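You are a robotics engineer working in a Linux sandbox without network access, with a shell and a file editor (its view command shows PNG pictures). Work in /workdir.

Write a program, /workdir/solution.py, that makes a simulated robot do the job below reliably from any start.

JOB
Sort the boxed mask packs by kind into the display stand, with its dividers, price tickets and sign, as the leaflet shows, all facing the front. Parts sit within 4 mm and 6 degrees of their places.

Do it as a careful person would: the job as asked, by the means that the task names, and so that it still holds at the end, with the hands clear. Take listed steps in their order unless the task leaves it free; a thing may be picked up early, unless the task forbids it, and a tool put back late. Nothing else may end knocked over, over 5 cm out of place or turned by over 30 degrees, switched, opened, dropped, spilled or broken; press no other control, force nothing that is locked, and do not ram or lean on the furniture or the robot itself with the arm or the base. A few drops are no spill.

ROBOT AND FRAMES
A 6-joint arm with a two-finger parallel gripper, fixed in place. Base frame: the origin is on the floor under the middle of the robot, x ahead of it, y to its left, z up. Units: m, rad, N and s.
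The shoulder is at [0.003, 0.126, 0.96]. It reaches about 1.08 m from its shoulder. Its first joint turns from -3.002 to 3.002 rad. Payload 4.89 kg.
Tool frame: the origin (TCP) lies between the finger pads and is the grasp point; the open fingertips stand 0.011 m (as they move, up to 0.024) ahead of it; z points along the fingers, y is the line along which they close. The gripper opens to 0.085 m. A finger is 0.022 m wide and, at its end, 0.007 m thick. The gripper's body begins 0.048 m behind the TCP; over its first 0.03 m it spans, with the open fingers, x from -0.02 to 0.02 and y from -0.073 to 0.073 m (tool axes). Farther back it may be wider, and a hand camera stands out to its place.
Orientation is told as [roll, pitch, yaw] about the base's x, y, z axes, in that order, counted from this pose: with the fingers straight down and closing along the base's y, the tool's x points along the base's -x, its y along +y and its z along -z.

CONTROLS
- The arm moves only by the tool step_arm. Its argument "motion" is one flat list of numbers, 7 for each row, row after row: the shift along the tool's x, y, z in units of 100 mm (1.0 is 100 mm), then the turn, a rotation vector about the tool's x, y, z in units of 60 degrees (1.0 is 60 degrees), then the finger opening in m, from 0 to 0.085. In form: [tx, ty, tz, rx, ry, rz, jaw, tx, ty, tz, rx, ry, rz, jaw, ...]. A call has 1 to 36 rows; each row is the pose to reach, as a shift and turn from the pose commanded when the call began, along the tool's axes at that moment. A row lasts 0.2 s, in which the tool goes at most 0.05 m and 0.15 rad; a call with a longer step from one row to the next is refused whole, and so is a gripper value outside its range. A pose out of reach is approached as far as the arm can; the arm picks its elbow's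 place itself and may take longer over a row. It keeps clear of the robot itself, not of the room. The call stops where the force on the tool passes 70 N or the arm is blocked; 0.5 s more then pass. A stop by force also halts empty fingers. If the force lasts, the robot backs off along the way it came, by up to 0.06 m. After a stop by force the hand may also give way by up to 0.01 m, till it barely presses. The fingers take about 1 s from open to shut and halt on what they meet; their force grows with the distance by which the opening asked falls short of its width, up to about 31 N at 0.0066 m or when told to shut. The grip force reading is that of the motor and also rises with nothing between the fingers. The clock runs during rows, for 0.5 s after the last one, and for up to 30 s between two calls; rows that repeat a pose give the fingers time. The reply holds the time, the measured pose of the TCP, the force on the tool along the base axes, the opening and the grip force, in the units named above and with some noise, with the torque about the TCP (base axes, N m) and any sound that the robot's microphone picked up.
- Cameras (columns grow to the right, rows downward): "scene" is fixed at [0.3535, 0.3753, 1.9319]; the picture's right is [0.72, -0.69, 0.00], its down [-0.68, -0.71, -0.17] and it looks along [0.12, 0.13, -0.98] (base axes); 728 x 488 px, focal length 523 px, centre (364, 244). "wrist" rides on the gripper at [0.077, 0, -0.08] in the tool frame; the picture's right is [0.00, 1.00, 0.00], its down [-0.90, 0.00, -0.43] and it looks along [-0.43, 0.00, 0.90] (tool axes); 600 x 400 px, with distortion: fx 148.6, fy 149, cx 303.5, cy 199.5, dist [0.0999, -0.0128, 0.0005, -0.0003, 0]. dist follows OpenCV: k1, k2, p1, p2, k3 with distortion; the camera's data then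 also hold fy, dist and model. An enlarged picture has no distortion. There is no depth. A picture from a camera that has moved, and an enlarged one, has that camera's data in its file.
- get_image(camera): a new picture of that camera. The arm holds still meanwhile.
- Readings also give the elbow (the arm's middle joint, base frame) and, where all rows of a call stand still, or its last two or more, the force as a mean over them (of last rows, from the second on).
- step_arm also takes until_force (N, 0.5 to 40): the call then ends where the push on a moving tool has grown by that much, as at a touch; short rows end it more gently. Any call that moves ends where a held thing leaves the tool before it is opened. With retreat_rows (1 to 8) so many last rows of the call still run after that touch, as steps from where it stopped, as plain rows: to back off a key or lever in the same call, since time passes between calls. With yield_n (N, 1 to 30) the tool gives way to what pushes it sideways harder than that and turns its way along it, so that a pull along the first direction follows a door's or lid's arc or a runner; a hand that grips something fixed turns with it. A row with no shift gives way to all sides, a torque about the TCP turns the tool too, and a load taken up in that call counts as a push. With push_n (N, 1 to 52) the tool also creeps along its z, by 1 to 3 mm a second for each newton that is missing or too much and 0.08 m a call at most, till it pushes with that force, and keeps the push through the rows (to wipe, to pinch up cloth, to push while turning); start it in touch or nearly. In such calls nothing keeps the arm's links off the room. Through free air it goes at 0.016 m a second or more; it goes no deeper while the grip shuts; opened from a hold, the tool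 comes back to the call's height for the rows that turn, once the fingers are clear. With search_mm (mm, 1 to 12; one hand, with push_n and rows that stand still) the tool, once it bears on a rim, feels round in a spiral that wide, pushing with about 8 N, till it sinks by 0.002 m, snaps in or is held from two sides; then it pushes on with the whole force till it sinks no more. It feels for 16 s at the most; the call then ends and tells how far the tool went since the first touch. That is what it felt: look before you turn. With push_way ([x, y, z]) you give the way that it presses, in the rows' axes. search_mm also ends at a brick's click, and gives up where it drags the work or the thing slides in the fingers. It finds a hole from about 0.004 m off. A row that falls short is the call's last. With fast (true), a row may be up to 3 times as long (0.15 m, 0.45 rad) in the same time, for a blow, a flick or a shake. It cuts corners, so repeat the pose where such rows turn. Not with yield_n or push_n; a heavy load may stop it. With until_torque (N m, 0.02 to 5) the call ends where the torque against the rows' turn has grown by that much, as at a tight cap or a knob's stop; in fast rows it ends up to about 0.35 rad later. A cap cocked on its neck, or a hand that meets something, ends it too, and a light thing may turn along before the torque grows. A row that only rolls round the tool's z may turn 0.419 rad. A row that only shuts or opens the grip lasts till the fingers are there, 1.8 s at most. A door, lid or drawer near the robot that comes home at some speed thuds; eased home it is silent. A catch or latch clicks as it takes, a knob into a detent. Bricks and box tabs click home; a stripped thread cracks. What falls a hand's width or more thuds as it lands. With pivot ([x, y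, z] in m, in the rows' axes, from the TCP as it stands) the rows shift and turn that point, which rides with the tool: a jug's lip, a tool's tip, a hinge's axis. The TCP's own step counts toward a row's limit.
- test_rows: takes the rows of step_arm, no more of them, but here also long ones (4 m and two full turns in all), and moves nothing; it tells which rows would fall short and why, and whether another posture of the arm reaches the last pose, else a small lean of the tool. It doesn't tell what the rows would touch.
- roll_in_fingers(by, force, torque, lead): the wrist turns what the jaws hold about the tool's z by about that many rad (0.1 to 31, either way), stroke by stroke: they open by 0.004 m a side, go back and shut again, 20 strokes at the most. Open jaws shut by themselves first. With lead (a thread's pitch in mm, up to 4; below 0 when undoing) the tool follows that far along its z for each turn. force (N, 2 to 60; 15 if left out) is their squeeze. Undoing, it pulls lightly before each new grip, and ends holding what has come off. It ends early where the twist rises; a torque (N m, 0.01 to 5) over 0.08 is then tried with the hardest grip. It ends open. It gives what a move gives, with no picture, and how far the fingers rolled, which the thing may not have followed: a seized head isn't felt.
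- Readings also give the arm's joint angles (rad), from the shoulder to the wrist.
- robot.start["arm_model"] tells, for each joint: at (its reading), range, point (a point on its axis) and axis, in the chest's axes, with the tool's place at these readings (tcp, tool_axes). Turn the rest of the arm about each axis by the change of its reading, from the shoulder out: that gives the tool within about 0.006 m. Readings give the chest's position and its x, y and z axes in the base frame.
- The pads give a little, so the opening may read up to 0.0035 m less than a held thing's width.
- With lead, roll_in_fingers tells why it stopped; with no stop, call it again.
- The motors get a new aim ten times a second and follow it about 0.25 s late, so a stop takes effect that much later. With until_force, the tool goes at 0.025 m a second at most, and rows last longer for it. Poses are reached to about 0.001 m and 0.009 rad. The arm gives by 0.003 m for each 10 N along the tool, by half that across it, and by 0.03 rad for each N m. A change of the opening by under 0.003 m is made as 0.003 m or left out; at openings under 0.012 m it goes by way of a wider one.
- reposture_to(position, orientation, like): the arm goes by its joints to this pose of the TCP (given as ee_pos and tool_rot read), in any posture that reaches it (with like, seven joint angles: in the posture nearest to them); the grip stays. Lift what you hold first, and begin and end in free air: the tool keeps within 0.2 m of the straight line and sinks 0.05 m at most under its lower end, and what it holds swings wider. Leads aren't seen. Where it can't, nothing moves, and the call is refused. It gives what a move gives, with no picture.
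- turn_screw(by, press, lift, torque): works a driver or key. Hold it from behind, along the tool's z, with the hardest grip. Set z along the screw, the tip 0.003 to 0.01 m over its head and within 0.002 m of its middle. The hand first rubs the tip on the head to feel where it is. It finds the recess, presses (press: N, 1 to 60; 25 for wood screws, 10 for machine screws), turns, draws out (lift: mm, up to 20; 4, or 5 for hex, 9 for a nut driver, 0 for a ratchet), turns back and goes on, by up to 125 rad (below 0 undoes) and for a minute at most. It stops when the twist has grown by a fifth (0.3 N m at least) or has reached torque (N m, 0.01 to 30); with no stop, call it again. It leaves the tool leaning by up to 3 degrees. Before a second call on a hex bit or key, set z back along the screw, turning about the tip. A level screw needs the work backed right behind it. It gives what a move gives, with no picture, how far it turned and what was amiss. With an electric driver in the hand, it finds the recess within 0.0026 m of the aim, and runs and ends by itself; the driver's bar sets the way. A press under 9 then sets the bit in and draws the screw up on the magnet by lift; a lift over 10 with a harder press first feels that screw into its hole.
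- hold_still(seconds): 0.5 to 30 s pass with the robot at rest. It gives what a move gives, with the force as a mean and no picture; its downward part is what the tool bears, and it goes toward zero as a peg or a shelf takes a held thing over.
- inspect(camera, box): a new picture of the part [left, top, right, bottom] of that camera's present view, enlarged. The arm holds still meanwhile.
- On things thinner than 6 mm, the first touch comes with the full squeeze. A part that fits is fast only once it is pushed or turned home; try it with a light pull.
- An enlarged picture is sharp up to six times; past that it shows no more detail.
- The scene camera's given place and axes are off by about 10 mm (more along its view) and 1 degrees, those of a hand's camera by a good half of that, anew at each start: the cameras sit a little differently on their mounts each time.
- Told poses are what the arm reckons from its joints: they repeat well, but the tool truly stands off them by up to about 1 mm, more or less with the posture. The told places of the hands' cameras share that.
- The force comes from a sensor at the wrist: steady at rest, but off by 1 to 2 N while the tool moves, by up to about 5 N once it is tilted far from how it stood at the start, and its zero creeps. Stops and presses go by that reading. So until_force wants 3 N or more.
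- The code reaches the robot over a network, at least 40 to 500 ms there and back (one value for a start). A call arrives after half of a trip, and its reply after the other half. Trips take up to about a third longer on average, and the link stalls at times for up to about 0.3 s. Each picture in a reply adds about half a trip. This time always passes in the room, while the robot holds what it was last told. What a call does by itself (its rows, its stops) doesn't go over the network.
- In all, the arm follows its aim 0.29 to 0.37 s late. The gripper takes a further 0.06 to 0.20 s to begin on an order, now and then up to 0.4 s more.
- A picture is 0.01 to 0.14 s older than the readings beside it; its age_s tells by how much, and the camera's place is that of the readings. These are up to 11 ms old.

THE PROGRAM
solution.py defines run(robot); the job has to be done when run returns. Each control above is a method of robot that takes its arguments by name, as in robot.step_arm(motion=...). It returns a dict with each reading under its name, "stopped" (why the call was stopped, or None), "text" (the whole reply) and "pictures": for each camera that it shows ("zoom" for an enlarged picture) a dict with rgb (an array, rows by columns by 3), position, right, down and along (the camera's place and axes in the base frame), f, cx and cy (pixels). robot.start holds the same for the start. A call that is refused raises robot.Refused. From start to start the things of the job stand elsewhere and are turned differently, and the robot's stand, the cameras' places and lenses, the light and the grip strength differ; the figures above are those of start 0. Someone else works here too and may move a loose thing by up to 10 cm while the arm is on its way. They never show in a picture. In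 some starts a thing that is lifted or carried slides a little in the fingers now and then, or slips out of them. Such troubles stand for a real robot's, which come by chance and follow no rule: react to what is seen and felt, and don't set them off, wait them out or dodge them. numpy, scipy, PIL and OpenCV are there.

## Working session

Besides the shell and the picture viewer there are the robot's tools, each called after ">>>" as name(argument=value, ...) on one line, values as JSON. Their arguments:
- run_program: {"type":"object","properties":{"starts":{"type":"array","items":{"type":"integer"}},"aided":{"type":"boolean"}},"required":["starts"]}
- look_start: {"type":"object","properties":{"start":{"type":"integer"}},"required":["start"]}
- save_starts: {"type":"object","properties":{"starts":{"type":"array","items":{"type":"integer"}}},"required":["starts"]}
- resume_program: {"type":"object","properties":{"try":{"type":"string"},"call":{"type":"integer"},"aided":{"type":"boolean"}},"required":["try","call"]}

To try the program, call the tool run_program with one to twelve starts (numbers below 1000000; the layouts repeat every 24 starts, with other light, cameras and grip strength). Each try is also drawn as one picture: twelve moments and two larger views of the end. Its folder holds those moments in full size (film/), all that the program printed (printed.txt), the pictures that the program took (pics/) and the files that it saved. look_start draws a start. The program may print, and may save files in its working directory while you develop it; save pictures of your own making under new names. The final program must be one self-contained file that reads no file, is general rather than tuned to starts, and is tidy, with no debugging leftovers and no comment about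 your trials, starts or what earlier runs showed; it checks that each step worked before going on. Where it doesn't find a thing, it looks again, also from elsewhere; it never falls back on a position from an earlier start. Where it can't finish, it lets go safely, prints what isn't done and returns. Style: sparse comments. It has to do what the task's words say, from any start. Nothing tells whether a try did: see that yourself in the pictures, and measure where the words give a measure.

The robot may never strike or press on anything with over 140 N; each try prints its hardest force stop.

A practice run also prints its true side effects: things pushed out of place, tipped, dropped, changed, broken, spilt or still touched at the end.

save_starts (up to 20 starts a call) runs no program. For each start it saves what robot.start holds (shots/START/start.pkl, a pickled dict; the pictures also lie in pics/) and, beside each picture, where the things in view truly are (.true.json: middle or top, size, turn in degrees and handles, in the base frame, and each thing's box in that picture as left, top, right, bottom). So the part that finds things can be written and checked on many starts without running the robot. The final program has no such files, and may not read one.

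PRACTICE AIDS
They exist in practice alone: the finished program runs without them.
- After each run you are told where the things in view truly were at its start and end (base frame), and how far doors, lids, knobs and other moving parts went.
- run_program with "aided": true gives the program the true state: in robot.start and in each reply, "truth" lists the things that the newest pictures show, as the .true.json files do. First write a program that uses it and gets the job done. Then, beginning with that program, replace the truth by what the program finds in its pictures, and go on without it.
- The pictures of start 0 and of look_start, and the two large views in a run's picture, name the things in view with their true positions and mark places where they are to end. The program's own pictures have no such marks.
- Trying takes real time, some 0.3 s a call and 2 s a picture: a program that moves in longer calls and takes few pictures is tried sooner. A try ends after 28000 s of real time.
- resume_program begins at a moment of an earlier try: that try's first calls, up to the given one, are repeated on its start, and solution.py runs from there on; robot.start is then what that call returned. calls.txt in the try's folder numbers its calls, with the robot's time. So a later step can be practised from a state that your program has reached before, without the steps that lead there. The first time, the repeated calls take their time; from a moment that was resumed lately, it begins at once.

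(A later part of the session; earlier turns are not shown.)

```bash
cd /workdir && cat dev/p1_geo.py dev/p2_see.py
```

```text
"""Fills the mask display stand in the order of its leaflet."""
import functools
import itertools

import cv2
import numpy as np
from scipy.ndimage import gaussian_filter1d, maximum_filter1d, median_filter
from scipy.optimize import least_squares
from scipy.spatial.transform import Rotation

MM = 0.001
DEG = np.pi / 180
TABLE = 0.74
KINDS = ("cloth", "kids", "pale", "pink")
LANE = 102.1
POCKETS = ((-35, 8), (3, 30), (41, 52))

inv = np.linalg.inv
norm = np.linalg.norm


# Geometry

def pose(shift=(0, 0, 0), turn=(0, 0, 0)):
    T = np.eye(4)
    T[:3, :3] = Rotation.from_rotvec(turn).as_matrix()
    T[:3, 3] = shift
    return T


def spot(x=0, y=0, z=0, yaw=0):
    """A pose from millimetres and a turn about z."""
    return pose(np.array([x, y, z]) * MM, (0, 0, yaw))


def twist(T):
    return np.r_[T[:3, 3], Rotation.from_matrix(T[:3, :3]).as_rotvec()]


def apply(T, points):
    return np.asarray(points) @ T[:3, :3].T + T[:3, 3]


def raised(T, height):
    return pose((0, 0, height)) @ T


def turned_about(T, point, turn):
    return pose(point, turn) @ pose(-np.asarray(point)) @ T


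def yaw_of(T):
    return np.arctan2(-T[0, 1], T[1, 1])


def level(T, height=TABLE):
    return pose((T[0, 3], T[1, 3], height), (0, 0, yaw_of(T)))


def rect(x0, x1, y0, y1, z):
    return [(x0, y0, z), (x1, y0, z), (x1, y1, z), (x0, y1, z)]


class Shape:
    """Convex solids and the edges that show on them; given in mm, kept in m."""

    def __init__(self):
        self.solids, self.faces, self.edges, self.holes = [], [], [], []

    def outline(self, ring):
        ring = np.array(ring) * MM
        self.edges += list(zip(ring, np.roll(ring, -1, 0)))
        return self

    def hole(self, *bounds):
        self.holes.append(np.array(rect(*bounds)) * MM)
        return self.outline(rect(*bounds))

    def loft(self, *rings):
        for ring in rings:
            self.outline(ring)
        rings = np.array(rings, float) * MM
        faces = [rings[0], rings[-1]]
        for a, b in zip(rings, rings[1:]):
            faces += [np.array([a[i - 1], a[i], b[i], b[i - 1]]) for i in range(len(a))]
            self.edges += list(zip(a, b))
        planes = []
        for face in faces:
            n = np.cross(face, np.roll(face, -1, 0)).sum(0)
            n *= np.sign(n @ (face.mean(0) - rings.mean((0, 1)))) / norm(n)
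            planes.append([*n, -n @ face.mean(0)])
        self.solids.append(np.array(planes))
        self.faces += faces
        return self

    def box(self, x0, x1, y0, y1, z0, z1):
        return self.loft(rect(x0, x1, y0, y1, z0), rect(x0, x1, y0, y1, z1))

    def along_x(self, x0, x1, profile):
        return self.loft(*[[(x, y, z) for y, z in profile] for x in (x0, x1)])

    def along_y(self, y0, y1, profile):
        return self.loft(*[[(x, y, z) for x, z in profile] for y in (y0, y1)])

    def corners(self):
        return np.unique(np.concatenate(self.faces), axis=0)

    def edge_points(self):
        """Points every few mm along the edges, with the edges' directions."""
        points, directions = [], []
        for a, b in self.edges:
            count = max(1, int(norm(b - a) / (4 * MM)))
            points += [a + (b - a) * (i + 0.5) / count for i in range(count)]
            directions += [(b - a) / norm(b - a)] * count
        return np.array(points), np.array(directions)

    def face_points(self):
        rng, points = np.random.default_rng(0), []
        for face in self.faces:
            for b, c in zip(face[1:], face[2:]):
                area = np.cross(b - face[0], c - face[0]) * (1, 1, 3)
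                count = rng.poisson(norm(area) / (12 * MM) ** 2)
                points.append(rng.dirichlet((1, 1, 1), count) @ [face[0], b, c])
        return np.concatenate(points)

    def points(self):
        faces = self.face_points
        for hole in self.holes:
            faces = faces[((faces < hole.min(0) - MM) | (faces > hole.max(0) + MM)).any(1)]
        return np.r_[self.edge_points[0], faces]

    def hides(self, eye, points):
        out = np.zeros(len(points), bool)
        for planes in self.solids:
            a = planes[:, :3] @ eye + planes[:, 3] + 0.3 * MM
            b = points @ planes[:, :3].T + planes[:, 3] + 0.3 * MM
            t = a / np.where(a == b, 1e-12, a - b)
            enter = np.where(a > 0, np.where(b < 0, t, 2.0), 0.0).max(1)
            leave = np.where((a <= 0) & (b > 0), t, 1.0).min(1)
            out |= enter < leave
        return out

    def gap(self, points):
        """Least distance of the points from the solids, below zero inside."""
        return min((points @ s[:, :3].T + s[:, 3]).max(1).min(initial=1.0) for s in self.solids)


def stand_shape():
    s = Shape().box(-206.5, 206.5, -90.7, 90.7, 0, 8)
    for side in (-1, 1):
        s.along_x(side * 202.8, side * 206.5, [(-54, 8), (60, 8), (60, 100), (-54, 52)])
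    s.along_x(-202.8, 202.8, [(-54, 8), (-45.5, 8), (-45.5, 39), (-47.4, 42), (-54, 42)])
    s.along_x(-202.8, 202.8, [(60, 8), (51.5, 8), (51.5, 83), (53.4, 86), (60, 86)])
    for lane in range(4):
        x0 = max((lane - 2) * LANE + 2.1, -202.8)
        x1 = min((lane - 1) * LANE - 2.1, 202.8)
        for y, floor in POCKETS[:2]:
            s.loft(rect(x0, x1, y + 10.5, y + 27.5, floor), rect(x0, x1, y + 10.5, y + 27.5, floor + 45),
                   rect(x0 + 2, x1 - 2, y + 12.4, y + 25.6, floor + 48.2))
            s.box(x0, x1, y + 27.5, y + 48.5, 8, floor + 22)
        x = (lane - 1.5) * LANE
        s.hole(x - 30.2, x + 30.2, -84.1, -77.9, 21)
    s.box(-200.3, 200.3, -89, -73, 8, 21)
    return s.box(-24, 24, 74, 90, 8, 190).hole(-16.3, 16.3, 77.3, 86.7, 190)


def rack_shape():
    s = Shape().box(-180.6, 180.6, -50.4, 50.4, 0, 2)
    s.box(-175, 175, -46.8, -29.2, 2, 16.8).box(-175, 175, -8.8, 8.8, 2, 24.8)
    for x in (-135, -45, 45, 135):
        s.hole(x - 30.7, x + 30.7, -41.4, -34.6, 16.8)
    for x in (-120, 0, 120):
        s.hole(x - 50.2, x + 50.2, -3.5, 3.5, 24.8)
    return s.box(-40, 40, 29.3, 46.7, 2, 33.3)


def tray_shape():
    s = Shape().box(-55, 55, -130, 130, 0, 42)
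    for y in np.arange(-2.5, 3) * 43:
        s.hole(-51, 51, y - 12.2, y + 12.2, 42)
    return s


@functools.lru_cache(None)
def finger_shape(opening_mm):
    s, half = Shape(), opening_mm / 2
    tip = fingertip(opening_mm * MM) / MM
    for side in (-1, 1):
        def ring(width, inner, outer, z):
            return rect(-width, width, side * inner, side * outer, z)
        s.loft(ring(11, half, half + 7, tip), ring(11, half, half + 13, tip - 37))
        s.loft(ring(14, half + 1, half + 13, tip - 37), ring(14, half + 1, half + 30, tip - 49))
        s.loft(ring(20, half + 2, half + 30, tip - 49), ring(20, 5, 70, -62))
    return s.box(-20, 20, -73, 73, -78, -62).box(-20, 20, -42, 42, -62, -48)


def fingertip(opening):
    """How far the fingertips stand ahead of the TCP."""
    return np.sqrt(0.0575 ** 2 - (opening / 2 - 0.0055) ** 2) - 0.033


STAND, RACK, TRAY = stand_shape(), rack_shape(), tray_shape()
PACK = Shape().box(-46.8, 46.8, -8.8, 8.8, 0, 135)
DIVIDER = Shape().along_y(-1.5, 1.5, [(-47.4, 0), (47.4, 0), (47.4, 108.3), (40, 113), (-47.4, 70)])
TICKET = Shape().box(-27.8, 27.8, -1.4, 1.4, 0, 43.8)
SIGN = Shape().box(-100, 100, -1.9, 1.9, 25.8, 84.8).box(-13, 13, -1.9, 1.9, 0, 25.8)
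PALM = Shape().box(-38, 38, -70, 70, -95, -78).box(-42, 42, -45, 45, -190, -95)
PALM.box(38, 102, -22, 22, -118, -68)


class Thing:
    """A shape whose pose is kept relative to whatever carries it. Its front is its -y side."""

    def __init__(self, name, shape, paint, parent=None, local=np.eye(4)):
        self.name, self.shape, self.paint = name, shape, paint
        self.parent, self.local, self.colour = parent, local, None

    @property
    def T(self):
        return self.local if self.parent is None else self.parent.T @ self.local

    @T.setter
    def T(self, T):
        self.local = T if self.parent is None else inv(self.parent.T) @ T

    @property
    def corners(self):
        return apply(self.T, self.shape.corners)

    def move_to(self, parent):
        T = self.T
        self.parent = parent
        self.T = T


# Seeing

# Log colour against the table's: brightness, red over green, blue over green.
PAINTS = {
    "table": (0, 0, 0), "stand": (-0.85, -0.11, 0.19), "rack": (-0.35, -0.02, 0.03),
    "wood": (-0.55, 0.27, -0.3), "divider": (-0.4, 0.08, -0.7), "sign": (-0.45, -0.3, 0.35),
    "cloth": (-0.88, 0.01, 0.03), "kids": (-0.35, -0.62, -0.18), "pale": (0.15, 0, 0.04),
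    "pink": (-0.05, 0.55, 0.35),
}


def log_colour(rgb):
    r, g, b = np.moveaxis(np.log(np.asarray(rgb, np.float32) + 8), -1, 0)
    return np.stack([(r + g + b) / 3, r - g, b - g], -1)


def camera_pose(picture):
    axes = np.stack([picture["right"], picture["down"], picture["along"]], 1)
    return pose(picture["position"], Rotation.from_matrix(axes).as_rotvec())


class View:
    """An undistorted picture, with the things that may hide something in it."""

    def __init__(self, picture, things, mount=np.eye(4)):
        self.rgb, self.things = picture["rgb"], things
        self.f, self.centre = picture["f"], np.array([picture["cx"], picture["cy"]]) - 0.5
        self.size = np.array(self.rgb.shape[1::-1])
        self.told = camera_pose(picture)
        self.T = self.told @ mount
        self.smooth = cv2.GaussianBlur(np.sqrt(self.rgb.astype(np.float32) + 4), (0, 0), 0.7)

    def project(self, points, T=np.eye(4)):
        p = apply(inv(self.T) @ T, points)
        return self.f * p[..., :2] / np.maximum(p[..., 2:], 1e-3) + self.centre

    def unhidden(self, points, things=None):
        free = np.ones(len(points), bool)
        for thing in self.things if things is None else things:
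            back = inv(thing.T)
            free[free] = ~thing.shape.hides(apply(back, self.T[:3, 3]), apply(back, points[free]))
        return free

    def shows(self, points, things=None):
        uv = self.project(points)
        seen = ((uv > 5) & (uv < self.size - 6)).all(1)
        seen[seen] = self.unhidden(points[seen], things)
        return seen

    def sample(self, image, uv):
        flat = uv.reshape(len(uv), -1, 2).astype(np.float32)
        values = cv2.remap(image, flat, None, cv2.INTER_LINEAR, borderMode=cv2.BORDER_REPLICATE)
        return values.reshape(uv.shape[:-1] + image.shape[2:])

    def blind(self):
        """The picture's border and what the gripper and its load cover."""
        mask = np.pad(np.zeros(self.size[::-1] - 2, np.uint8), 1, constant_values=1)
        for thing in self.things:
            for face in thing.shape.faces if (thing.parent or thing).name == "hand" else ():
                cv2.fillConvexPoly(mask, np.clip(self.project(face, thing.T), -5000, 5000).astype(np.int32), 1)
        return mask > 0

    def colours(self):
        colours = log_colour(cv2.GaussianBlur(self.rgb, (0, 0), 1))
        colours[self.blind] = np.median(colours[~self.blind], 0)
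        return colours

    def edge_peaks(self, uv, normals, reach):
        """Offsets along the normals, and the strength of the edge that lies at each."""
        offsets = np.arange(-np.ceil(reach) - 1, np.ceil(reach) + 1.1, 0.5)
        across = offsets[:, None, None] * normals[:, None, None]
        along = np.arange(-3, 4, 1.5)[:, None] * (normals[:, ::-1] * (1, -1))[:, None, None]
        strip = self.sample(self.smooth, uv[:, None, None] + across + along).mean(2)
        slope = norm(strip[:, 2:] - strip[:, :-2], axis=2)
        a, b, c = slope[:, :-2], slope[:, 1:-1], slope[:, 2:]
        peak = (b >= a) & (b > c) & (b > 0.2)
        exact = offsets[2:-2] + np.where(peak, 0.25 * (a - c) / np.minimum(a - 2 * b + c, -1e-6), 0)
        return exact, np.where(peak, b / (b + 0.5), 0)

    def nearest_edges(self, uv, normals, reach):
        offsets, strength = self.edge_peaks(uv, normals, reach)
        merit = strength * np.exp(-2 * (offsets / reach) ** 2)
        rows, best = np.arange(len(uv)), merit.argmax(1)
        return offsets[rows, best], strength[rows, best]


def paint_cost(colours, paint):
    """How unlike the paint the colours are, from 0 to 1."""
    spread = 0.08 + 0.3 * norm(PAINTS[paint][1:])
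    off = (colours - np.float32(PAINTS[paint])) / np.float32((0.25 if paint == "table" else 0.35, spread, spread))
    off = np.einsum("...i,...i", off, off)
    return off / (off + 2)


def paint_patches(view, group, count):
    """Points that show on the table beside a holder, on it and on its parts, in its frame."""
    rng, holder = np.random.default_rng(0), group[0]
    low, high = holder.shape.corners.min(0), holder.shape.corners.max(0)
    rim = np.c_[rng.uniform(low[:2] - 0.02, high[:2] + 0.02, (1500, 2)), np.zeros(1500)]
    rim = rim[((rim < low - 0.004) | (rim > high + 0.004))[:, :2].any(1)]
    patches = [("table", apply(holder.T, rim))]
    for thing in group:
        points = apply(thing.T, thing.shape.face_points)
        patches.append((thing.paint, points[points[:, 2] > TABLE + MM]))
    patches = [(paint, points[view.unhidden(points, group)]) for paint, points in patches]
    total = sum(len(points) ** 0.7 for _, points in patches)
    return [(paint, apply(inv(holder.T), rng.permutation(points)[:1 + int(count * len(points) ** 0.7 / total)]))
            for paint, points in patches if len(points)]


def colour_misfit(view, patches, places, yaw):
    total = 0
    for paint, points in patches:
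        uv = view.project(places[:, None] + apply(spot(yaw=yaw), points))
        u, v = np.moveaxis(np.clip(uv + 0.5, 0, view.size - 1).astype(int), -1, 0)
        colours, blind = view.colours[v, u], view.blind[v, u]
        if paint == "table":
            table = np.median(colours, 1, keepdims=True)
        off_table = paint_cost(colours - table, "table")
        costs = [off_table if paint == "table" else (paint_cost(colours - table, option) + 1 - off_table) / 2
                 for option in (KINDS if paint == "any" else [paint])]
        total += np.min([np.where(blind, 0.5, cost).sum(1) for cost in costs], 0)
    return total / sum(len(points) for _, points in patches)


def sweep_colours(view, group, radius, swing):
    """Shifts and turns a holder to where the picture's colours suit it best; gives the misfit."""
    holder = group[0]
    for step, turn, count in ((0.012, 6 * DEG, 160), (0.005, 2 * DEG, 500), (0.0015, 0.7 * DEG, 800)):
        patches = paint_patches(view, group, count)
        steps = np.arange(-round(radius / step), round(radius / step) + 1) * step
        places = holder.T[:3, 3] + [(x, y, 0) for x in steps for y in steps if np.hypot(x, y) < radius + step]
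        found = []
        for yaw in yaw_of(holder.T) + np.arange(-round(swing / turn), round(swing / turn) + 1) * turn:
            misfit = colour_misfit(view, patches, places, yaw)
            found.append((misfit.min(), yaw, *places[misfit.argmin()]))
        misfit, yaw, *place = min(found)
        holder.T = pose(place, (0, 0, yaw))
        radius, swing = 4 * step, 2 * turn
    return misfit


def wood_spots(view, centre):
    """The two places on the table round which most wood shows."""
    steps = np.arange(-0.7, 0.7, 0.004)
    grid = np.stack(np.meshgrid(centre[0] + steps, centre[1] + steps, [TABLE + 0.03]), -1)[:, :, 0]
    colours = view.sample(view.colours, view.project(grid))
    colours -= np.median(colours[100:-100, 100:-100], (0, 1))
    wood = (np.abs(colours[..., 1] - 0.3) < 0.11) & (np.abs(colours[..., 2] + 0.33) < 0.14)
    density = cv2.GaussianBlur(wood.astype(np.float32), (0, 0), 16)
    for _ in range(2):
        best = grid.reshape(-1, 3)[density.argmax()]
        density[norm(grid - best, axis=2) < 0.25] = 0
        yield best - (0, 0, 0.03)


def edge_probes(view, group, frame):
    """The group's edge points that show, in the given frame, and their normals in the picture."""
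    points = np.concatenate([apply(t.T, t.shape.edge_points[0]) for t in group])
    directions = np.concatenate([t.shape.edge_points[1] @ t.T[:3, :3].T for t in group])
    seen = view.shows(points)
    points, directions = points[seen], directions[seen]
    run = view.project(points + MM * directions) - view.project(points)
    length = norm(run, axis=1)
    keep = length > 0.2 * np.median(length) if len(length) else []
    return apply(inv(frame), points[keep]), (run[:, ::-1] * (1, -1) / length[:, None])[keep]


def edge_rates(view, frame, points, normals):
    """Pixels across each edge for a unit of each of the frame's six motions."""
    uv = view.project(points, frame)
    moved = [view.project(points, frame @ pose(d[:3], d[3:])) for d in 1e-5 * np.eye(6)]
    return uv, np.stack([((m - uv) * normals).sum(1) * 1e5 for m in moved], 1)


def best_step(probes, frame, sweep):
    """The motion on a grid that lays the most probes on edges."""
    chosen = []
    for view, points, normals in probes:
        uv, rates = edge_rates(view, frame, points, normals)
        share = (rates ** 2 / (rates ** 2).sum(0).clip(1e-9))[:, sweep > 0].sum(1) + 1e-9
        rows = np.random.default_rng(0).choice(len(uv), 300 // len(probes), p=share / share.sum())
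        chosen.append((view, uv[rows], normals[rows], rates[rows]))
    rates = np.concatenate([rates for *_, rates in chosen])
    counts = np.ceil(sweep * np.percentile(np.abs(rates), 90, axis=0) / 1.5)
    coarse = max(1, (np.prod(2 * counts + 1) / 1e5) ** (1 / (sweep > 0).sum()))
    counts = np.ceil(counts / coarse).astype(int)
    grid = np.array(list(itertools.product(*[np.arange(-n, n + 1) * s / max(n, 1) for n, s in zip(counts, sweep)])))
    reach = min(np.ceil((np.abs(rates) @ sweep).max()) + 2, 120)
    response = np.concatenate([view.edge_peaks(uv, normals, reach)[1] for view, uv, normals, _ in chosen])
    response = gaussian_filter1d(response, 2.2 * coarse, axis=1)
    middle, rows = response.shape[1] // 2, np.arange(len(rates))
    score = np.concatenate([
        response[rows, np.clip(2 * part @ rates.T + middle + 0.5, 0, 2 * middle).astype(int)].sum(1)
        for part in np.array_split(grid, len(grid) // 5000 + 1)])
    return grid[(score * (1 - 0.02 * ((grid / sweep.clip(1e-9)) ** 2).sum(1))).argmax()]


def align(views, group, sweep, slack, pivot=np.eye(4)):
    """Moves group[0] so that the group's edges lie on the pictures'; gives the share that do.

    sweep (how far to search) and slack (how far to trust the old pose) are in mm and degrees,
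    along and about the axes of the pivot, a frame given in the thing's own.
    """
    units = np.repeat((MM, DEG), 3)
    sweep, slack = units * sweep, units * slack
    thing, start, free = group[0], group[0].T @ pivot, slack > 0

    def showing():
        probes = [(view, *edge_probes(view, group, thing.T @ pivot)) for view in views]
        return [probe for probe in probes if len(probe[1]) >= 12]

    if not (probes := showing()):
        return 0.0
    step = best_step(probes, start, sweep)
    thing.T = start @ pose(step[:3], step[3:]) @ inv(pivot)
    if not (probes := showing()):
        return 0.0
    for reach in (4, 3, 2.5, 2, 2):
        found = []
        for view, points, normals in probes:
            uv, rates = edge_rates(view, thing.T @ pivot, points, normals)
            found.append((rates, *view.nearest_edges(uv, normals, reach)))
        rates, offsets, strength = map(np.concatenate, zip(*found))
        weighted = rates[:, free].T * strength / (1 + (3 * offsets / reach) ** 2)
        prior = slack[free] ** -2
        step[free] += np.linalg.solve(weighted @ rates[:, free] + np.diag(prior),
                                      weighted @ offsets - prior * step[free])
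        thing.T = start @ pose(step[:3], step[3:]) @ inv(pivot)
    weights = rates[:, sweep > 0] ** 2
    return float((((strength > 0) & (np.abs(offsets) < 1.5)) @ weights / weights.sum(0).clip(1e-9)).min())


def near_corners(part):
    """The upper and lower corner of a held part's narrow side on the camera's side."""
    corners = part.shape.corners
    end = corners[np.sign(part.local[0, 0]) * corners[:, 0] > corners[:, 0].max() - MM] * (1, 0, 1)
    return end[[end[:, 2].argmax(), end[:, 2].argmin()]]


def sight_angles(view, part, points, local=None):
    """Angles from the tool's axis, in the plane between the fingers, of the lines of sight to a held part's points."""
    ray = apply(part.local if local is None else local, points) - apply(inv(part.parent.T), view.T[:3, 3])
    return np.arctan2(ray[:, 0], ray[:, 2])


def corner_angles(views, part):
    """Sight angles of a held part's near corners: the first two steps in colour, going outward from the fingers.

    The views differ only in their background. An angle is infinite where its corner doesn't show.
    """
    top, foot = near_corners(part)
    outward = np.sign(top[0]) * np.array([MM, 0, 0])
    while np.diff(sight_angles(views[0], part, [top, foot])) < 0.05:
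        foot = foot + 2 * outward
    path = np.concatenate([np.linspace(top - 10 * outward, top, 50), np.linspace(top, foot, 50),
                           np.linspace(foot, foot + 40 * outward, 50)])
    known = sight_angles(views[0], part, path)
    angles = np.arange(known[0], known[-1], 1 / views[0].f)
    middle = np.stack([np.interp(angles, known, column) for column in path.T], 1)
    across = np.linspace(-0.4, 0.4, 21)[:, None] * (0, part.shape.corners[:, 1].max(), 0)
    found = []
    for veer in np.linspace(-1.5, 1.5, 7):
        line = middle + np.linspace(0.3, 1, len(middle))[:, None] * (0, veer * MM, 0)
        strips = np.array([view.sample(view.rgb.astype(np.float32), view.project(line[:, None] + across, part.T)).mean(1)
                           for view in views])
        slopes = gaussian_filter1d(strips, 1.5, axis=1, order=1)
        slopes = norm(slopes - median_filter(slopes, (1, 21, 1)), axis=2)
        slope = slopes.max(0)
        steps = np.flatnonzero((slope == maximum_filter1d(slope, 11)) & (slope > max(4 * np.median(slopes), 2.5)))
        changing = np.ptp(np.log(strips + 8), axis=0).max(1)
        if len(steps) and changing[steps[0] + 4:steps[0] + 14].mean() > 0.25:
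            steps = steps[:1]
        found.append(np.r_[angles[steps], -np.inf, -np.inf][:2])
    tops, feet = np.sort(found, 0).T
    return np.array([tops[3], feet[-2]])


def fit_corners(view, part, angles):
    """Slides and turns a held part between the fingers until its near corners lie at these sight angles."""
    corners, local = near_corners(part), part.local

    def moved(q):
        return turned_about(local, (0, 0, 0.008), (0, q[2], 0)) @ pose((q[0], 0, q[1]))

    def errors(q):
        return np.r_[(sight_angles(view, part, corners, moved(q)) - angles) / 0.003, q / (1.5 * MM, 15 * MM, 5 * DEG)]

    part.local = moved(least_squares(errors, np.zeros(3), x_scale=0.01).x)


def sighting(view, group):
    """Where the edges of a holder, already aligned, lie in a picture."""
    points, normals = edge_probes(view, group, group[0].T)
    uv = view.project(points, group[0].T)
    offsets, strength = view.nearest_edges(uv, normals, 2)
    found = strength > 0.3
    return view, group[0], points[found], normals[found], (uv + offsets[:, None] * normals)[found]


def calibrate(sightings):
    """The camera's error on its mount that, with the holders on the table, explains the sightings."""
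    holders = list(dict.fromkeys(holder for _, holder, *_ in sightings))
    starts = [holder.T for holder in holders]

    def errors(q):
        for holder, start, (x, y, yaw) in zip(holders, starts, q[6:].reshape(-1, 3)):
            holder.T = start @ pose((x, y, 0), (0, 0, yaw))
        out = []
        for view, holder, points, normals, uv in sightings:
            view.T = view.told @ pose(q[:3], q[3:6])
            out.append(((view.project(points, holder.T) - uv) * normals).sum(1))
        return out

    q = least_squares(lambda q: np.concatenate([*errors(q), q[:6] / 0.004]), np.zeros(6 + 3 * len(holders)),
                      loss="soft_l1", f_scale=0.7, x_scale=MM).x
    return pose(q[:3], q[3:6]), [np.median(np.abs(error)) for error in errors(q)]


def face_patch(view, part, xs, ys, zs):
    """Colours on a grid of a part's points, given in mm; NaN where they are hidden."""
    grid = np.stack(np.meshgrid(xs, ys, zs), -1).reshape(-1, 3)
    points = apply(part.T, grid * MM)
    colours = view.sample(view.rgb.astype(np.float32), view.project(points))
    colours[~view.shows(points)] = np.nan
    return colours.reshape(len(ys), len(xs), len(zs), 3)


def base_colour(view, part):
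    """The colour of a pack's top, or of a thin part's upper face."""
    x, y, top = part.shape.corners.max(0) / MM
    xs, ys, zs = np.linspace(-0.8 * x, 0.8 * x, 30), np.linspace(-5, 5, 5), [top]
    if part.shape is not PACK:
        ys = [y * np.sign(apply(inv(part.T), view.T[:3, 3])[1])]
        zs = (70 if part.shape is DIVIDER else top) - np.arange(2, 30)
    colours = face_patch(view, part, xs, ys, zs).reshape(-1, 3)
    colours = colours[~np.isnan(colours[:, 0])]
    return log_colour(np.median(colours, 0) if len(colours) else (0, 0, 0))


def title_contrast(view, pack):
    """How much busier the side that faces the camera is at the title's height than in the blank above it."""
    side = np.sign(apply(inv(pack.T), view.T[:3, 3])[1])
    busy = []
    for top in (130, 120):
        face = face_patch(view, pack, np.arange(-37, 37, 0.5), [side * 8.8], top - np.arange(0, 7.5, 0.5))[0]
        rows = face.reshape(len(face), 3, 5, 3).mean(2)
        detail = gaussian_filter1d(rows, 2, axis=0) - gaussian_filter1d(rows, 10, axis=0)
        busy.append(np.sqrt(np.mean(detail ** 2, (0, 2))))
    return np.nan_to_num(busy[1] / (busy[0].mean() + 0.2)).max()


def name_kinds(parts):
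    """Deals the parts out evenly among the kinds, by their colours."""
    share, left = len(parts) // len(KINDS), list(parts)
    for kind, measure in (("kids", (0, -1, 0)), ("pink", (0, 1, 1)), ("cloth", (-1, 0, 0)), ("pale", (1, 0, 0))):
        left.sort(key=lambda part: part.colour @ measure)
        for _ in range(share):
            left.pop().paint = kind
```

```bash
cd /workdir && cat dev/p3_arm.py dev/dbg.py
```

```text
# Moving

DOWN = pose(turn=(0, np.pi, 0))
CAMERA = spot(77, 0, -79.4, 90 * DEG) @ pose(turn=(-0.445, 0, 0))
CLEAR = TABLE + 0.21
SPAN = 0.8145


class Trouble(Exception):
    """A step did not work."""


class Arm:
    def __init__(self, robot, stand):
        self.robot, self.stand, start = robot, stand, robot.start
        self.shoulder = np.add(start["chest position"], start["arm_model"]["point"][0])
        self.hand = Thing("hand", finger_shape(85), None)
        self.offset, self.jaw, self.top = np.zeros(3), 0.085, CLEAR
        self.note(start)

    def note(self, reply):
        turn = Rotation.from_euler("xyz", reply["tool_rot"]).as_rotvec()
        self.hand.T = pose(self.offset + reply["ee_pos"], turn) @ DOWN
        self.width, self.force = reply["gripper_width"], np.array(reply["contact_force"])
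        self.hand.shape = finger_shape(round(self.width / MM))

    def wrist(self, position, axis):
        """The centres of the three wrist joints, from the hand inward."""
        last = position - 0.2417 * axis
        x, y, _ = last - self.shoulder
        bearing = np.arctan2(y, x) - np.arcsin(min(0.127 / np.hypot(x, y), 1))
        side = np.array([-np.sin(bearing), np.cos(bearing), 0])
        link = np.cross(axis, side)
        middle = last - 0.1 * link / norm(link)
        return np.array([last, middle, middle - 0.127 * side])

    def span(self, T):
        return norm(self.wrist(T[:3, 3], T[:3, 2])[2] - self.shoulder)

    def cramped(self, T):
        """Whether the wrist is so near the shoulder that the arm would meet the robot's body."""
        x, y, z = self.wrist(T[:3, 3], T[:3, 2])[2] - self.shoulder
        return np.hypot(x, y) < np.interp(z, (-0.25, -0.08, 0.15, 0.3), (0.34, 0.185, 0.185, 0.265))

    def roll(self, T):
        """The angle of the last joint."""
        last, middle, _ = self.wrist(T[:3, 3], T[:3, 2])
        return np.arctan2((last - middle) @ T[:3, 1], (middle - last) @ T[:3, 0])

    def rolled(self, position, axis, roll):
        last, middle, _ = self.wrist(position, axis)
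        link = (last - middle) / 0.1
        x = -np.cos(roll) * link - np.sin(roll) * np.cross(axis, link)
        return pose(position, Rotation.from_matrix(np.stack([x, np.cross(axis, x), axis], 1)).as_rotvec())

    def leaned(self, T, pivot):
        """The pose, leaned about the pivot toward the stand's front as far as the reach needs."""
        for lean in np.arange(0, 0.9, 0.005):
            leaning = turned_about(T, pivot, lean * self.stand.T[:3, 0])
            if self.span(leaning) <= SPAN:
                break
        return leaning

    def roomy(self, T):
        """The pose, shifted away from the robot as far as the arm needs."""
        while self.cramped(T) and norm(T[:2, 3]) < 0.7:
            T = pose(0.01 * T[:3, 3] * (1, 1, 0) / norm(T[:2, 3])) @ T
        return T

    def lowest(self, T, outline):
        """The lowest point of the hand, the wrist and an outline given in the tool's frame."""
        points = np.r_[apply(T, outline), apply(T, PALM.corners), self.wrist(T[:3, 3], T[:3, 2]) - (0, 0, 0.06)]
        return points[points[:, 2].argmin()]

    def shaft(self, T, outline, top=None):
        """Poses from this one straight up, until everything is above the top."""
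        foot = apply(T, outline)
        foot = foot[foot[:, 2] < foot[:, 2].min() + 0.01].mean(0)
        poses, height = [T], 0
        while (missing := (top or self.top) - self.lowest(poses[-1], outline)[2]) > 0.1 * MM:
            height += min(missing, 0.025)
            poses.append(self.leaned(raised(T, height), foot + (0, 0, height)))
        return poses

    def flight(self, goal, outline):
        """Poses to the goal that keep everything above the top and the last joint in its range."""
        up, down = self.shaft(self.hand.T, outline), self.shaft(goal, outline)[::-1]
        a, b, across = up[-1], down[0], []
        rolls = self.roll(a), self.roll(b)
        count = int(max(norm(b[:3, 3] - a[:3, 3]) / 0.04,
                        np.hypot(rolls[1] - rolls[0], norm(b[:3, 2] - a[:3, 2])) / 0.1)) + 1
        for share in np.arange(1, count) / count:
            T = self.roomy(a + share * (b - a))
            T = self.rolled(T[:3, 3], T[:3, 2] / norm(T[:3, 2]), np.interp(share, (0, 1), rolls))
            across.append(self.shaft(self.leaned(T, self.lowest(T, outline)), outline)[-1])
        return up[1:] + across + down

    def clearance(self, T, opening, points):
        """How near the hand and wrist come to the points."""
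        lowest = self.lowest(T, finger_shape(opening).corners)[2]
        if self.span(T) > SPAN or self.cramped(T) or abs(self.roll(T)) > 2.95 or lowest < TABLE:
            return -1.0
        points = points[points[:, 2] > lowest - 0.01]
        local = apply(inv(T), points)
        local = local[(np.abs(local[:, :2]) < (0.115, 0.085)).all(1)]
        wrist = min(norm(points - joint, axis=1).min(initial=1) for joint in self.wrist(T[:3, 3], T[:3, 2]))
        return min(finger_shape(opening).gap(local), PALM.gap(local) - 4 * MM, wrist - 0.075)

    def move(self, poses, stride=0.04, **stops):
        """Goes through the poses; tells whether it came to the last."""
        rows, last = [], self.hand.T
        for T in poses:
            step = twist(inv(last) @ T)
            count = int(max(norm(step[:3]) / stride, norm(step[3:]) / 0.13)) + 1
            rows += [last @ pose(*np.split(step * (i + 1) / count, 2)) for i in range(count)]
            last = T
        rows.append(last)
        while rows:
            steps = [twist(inv(self.hand.T) @ T) for T in rows[:36]]
            steps = list(itertools.takewhile(lambda step: norm(step[3:]) < 2.8, steps))
            motion = [[*step[:3] * 10, *step[3:] / (60 * DEG), self.jaw] for step in steps]
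            reply = self.robot.step_arm(motion=np.ravel(motion).tolist(), **stops)
            self.note(reply)
            if reply["stopped"] or norm(self.hand.T[:3, 3] - rows[len(steps) - 1][:3, 3]) > 0.006:
                return False
            rows = rows[len(steps):]
        return True

    def set_jaw(self, opening):
        self.jaw = float(opening)
        self.note(self.robot.step_arm(motion=[0, 0, 0, 0, 0, 0, self.jaw] * 2))

    def picture(self, points):
        """An enlarged picture from the hand's camera that holds these points."""
        lens = self.robot.start["pictures"]["wrist"]
        p = apply(inv(self.hand.T @ CAMERA), points)
        xy = np.clip(p[:, :2] / np.maximum(p[:, 2:], 0.01), (-1.3, -1.1), (1.3, 1.1))
        r2 = (xy ** 2).sum(1, keepdims=True)
        uv = lens["f"] * xy * (1 + lens["dist"][0] * r2 + lens["dist"][1] * r2 ** 2) + (lens["cx"], lens["cy"])
        size = np.array(lens["rgb"].shape[1::-1])
        half = size / 2 * np.clip(1.12 * (np.ptp(uv, axis=0) / size).max(), 1 / 6, 0.8)
        middle = np.clip((uv.min(0) + uv.max(0)) / 2, half, size - half)
        box = np.r_[middle - half, middle + half].round().astype(int).tolist()
        picture = self.robot.inspect(camera="wrist", box=box)["pictures"]["zoom"]
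        # The camera's place, not the joints' reckoning, is what all that is seen is measured from.
        told = camera_pose(picture) @ inv(CAMERA)
        self.offset += told[:3, 3] - self.hand.T[:3, 3]
        self.hand.T = told
        return picture


# ---- debug hooks (not in the final program)
import pickle as _pk, time as _time, traceback as _tb
_SH = dict(STAND=STAND, RACK=RACK, TRAY=TRAY, PACK=PACK, DIVIDER=DIVIDER, TICKET=TICKET, SIGN=SIGN, PALM=PALM)
_D = dict(n=0, job=None, f=None, t=open('dbg.txt', 'w'))
import builtins as _b
def dbg(*a): _b.print(*a, file=_D['t'], flush=True)
def print(*a): dbg(*a); _b.print(*a)
def _snap():
    j = _D['job']; nm = {id(v): k for k, v in _SH.items()}
    return [(t.name, nm.get(id(t.shape), round(j.arm.width / MM)), t.paint, j.things.index(t.parent) if t.parent else None, t.local.copy()) for t in j.things]
def _log(*rec):
    if _D['f'] is None: _D['f'] = open('log.pkl', 'wb')
    _pk.dump(rec, _D['f']); _D['f'].flush()
_vi = View.__init__
def _vinit(self, picture, things, mount=np.eye(4)):
    _vi(self, picture, things, mount); _D['n'] += 1; self.n = _D['n']
    _log('view', self.n, {k: v for k, v in picture.items() if k != 'rgb'}, cv2.imencode('.png', picture['rgb'])[1].tobytes(), mount, _snap())
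View.__init__ = _vinit
_ji = Job.__init__
def _jinit(self, robot):
    _ji(self, robot); _D['job'] = self
Job.__init__ = _jinit
_TN = dict(stand='display stand', rack='rack', tray='tray', divider='divider', ticket='ticket', sign='mask sign', pack='pack')
def terr(t, truth=None):
    truth = truth or _D.get('truth') or []
    c = (t.shape.corners.min(0) + t.shape.corners.max(0)) / 2; T = t.T; w = apply(T, c)
    cand = [x for x in truth if _TN[t.name] in x['name']]
    if not cand: return None
    x = min(cand, key=lambda x: norm(w - x['centre']))
    e = (x['centre'] - w) @ T[:3, :3] / MM
    if norm(e) > 30 and t.parent is not None and t.parent.name != 'hand': return None
    yaw = (x['yaw'] + (90 if t.name == 'divider' else 0) - yaw_of(T) / DEG + 180) % 360 - 180
    return np.r_[e, yaw, x['tilt'], np.arccos(min(T[2, 2], 1)) / DEG]
def ftr(e): return '' if e is None else ' TRUE-EST ' + ' '.join(f'{x:.1f}' for x in e[:4]) + f' tilt {e[4]:.0f}/{e[5]:.1f}'
def report_lost(part, near):
    j = _D['job']; cand = [x for x in _D.get('truth') or [] if _TN[part.name] in x['name']]
    cand = [x for x in cand if all(norm(np.array(x['centre']) - p.corners.mean(0)) > 0.012 for p in j.parts if p.name == part.name and p is not part)]
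    for x in cand[:2]:
        print('LOST', x['name'], 'stand frame', np.round(apply(inv(j.stand.T), np.array(x['centre'])) * 1000), 'from drop', np.round((x['centre'] - near) @ j.stand.T[:3, :3] * 1000), 'yaw', round(x['yaw'] - yaw_of(j.stand.T) / DEG), 'tilt', x['tilt'])
def _wrap(fn):
    def w(view, group, *a, **k):
        before, T0 = _snap(), group[0].T
        r = fn(view, group, *a, **k)
        idx = [_D['job'].things.index(t) for t in group]
        d = twist(inv(T0) @ group[0].T) / np.repeat((MM, DEG), 3)
        ns = [v.n for v in view] if isinstance(view, list) else [view.n]; view = view[-1] if isinstance(view, list) else view
        dbg(f'   [v{view.n} {fn.__name__} {group[0].name}{idx[0]} f={view.f:.0f}] {r:.2f} d=' + ' '.join(f'{x:.1f}' for x in d) + ftr(terr(group[0])))
        for n in ns: _log(fn.__name__, n, idx, a, k, r, before, _snap())
        return r
    return w
align = _wrap(align); sweep_colours = _wrap(sweep_colours)
class _Spy:
    def __init__(s, r): s._r = r; s.start = r.start; s.Refused = r.Refused; s.n = 0
    def __getattr__(s, name):
        def call(**k):
            o = getattr(s._r, name)(**k); s.n += 1; s.t = o.get('time_s', getattr(s, 't', 0))
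            _D['truth'] = o.get('truth')
            extra = [l for l in o['text'].split('\n') if l.split(':')[0] not in ('time_s', 'ee_pos', 'tool_rot', 'contact_force', 'torque', 'gripper_width', 'gripper_force', 'joint angles', 'elbow', 'chest position', 'chest axes', "joints allow a turn about the tool's z of", 'mean force', 'stops so far')]
            if name == 'step_arm' and (extra or o['stopped']): dbg(f'   <call {s.n} t={o["time_s"]} F={o["contact_force"]}', ' | '.join(extra)[:150])
            _log('call', s.n, name, k, {a: b for a, b in o.items() if a != 'pictures'})
            return o
        return call
_run = run
def run(robot):
    t0 = _time.time(); spy = _Spy(robot)
    try: _run(spy)
    except Exception: print(_tb.format_exc()[-300:])
    print(f'real {_time.time() - t0:.0f}s cpu {_time.process_time():.0f}s calls {spy.n} views {_D["n"]} robot time {spy.t}')

_an = Arm.note
def _note(self, reply):
    _an(self, reply); j = _D['job']
    for p in j.group(self.hand)[1:] if j else []:
        e = terr(p)
        if e is not None and norm(e[:3]) < 30 and (norm(e[:3]) > 3.5 or abs(e[4] - e[5]) > 1.5): dbg(f'   HELD t={reply["time_s"]} w={self.width} z={p.T[2,3]-TABLE:.3f}', ftr(e))
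Arm.note = _note
```

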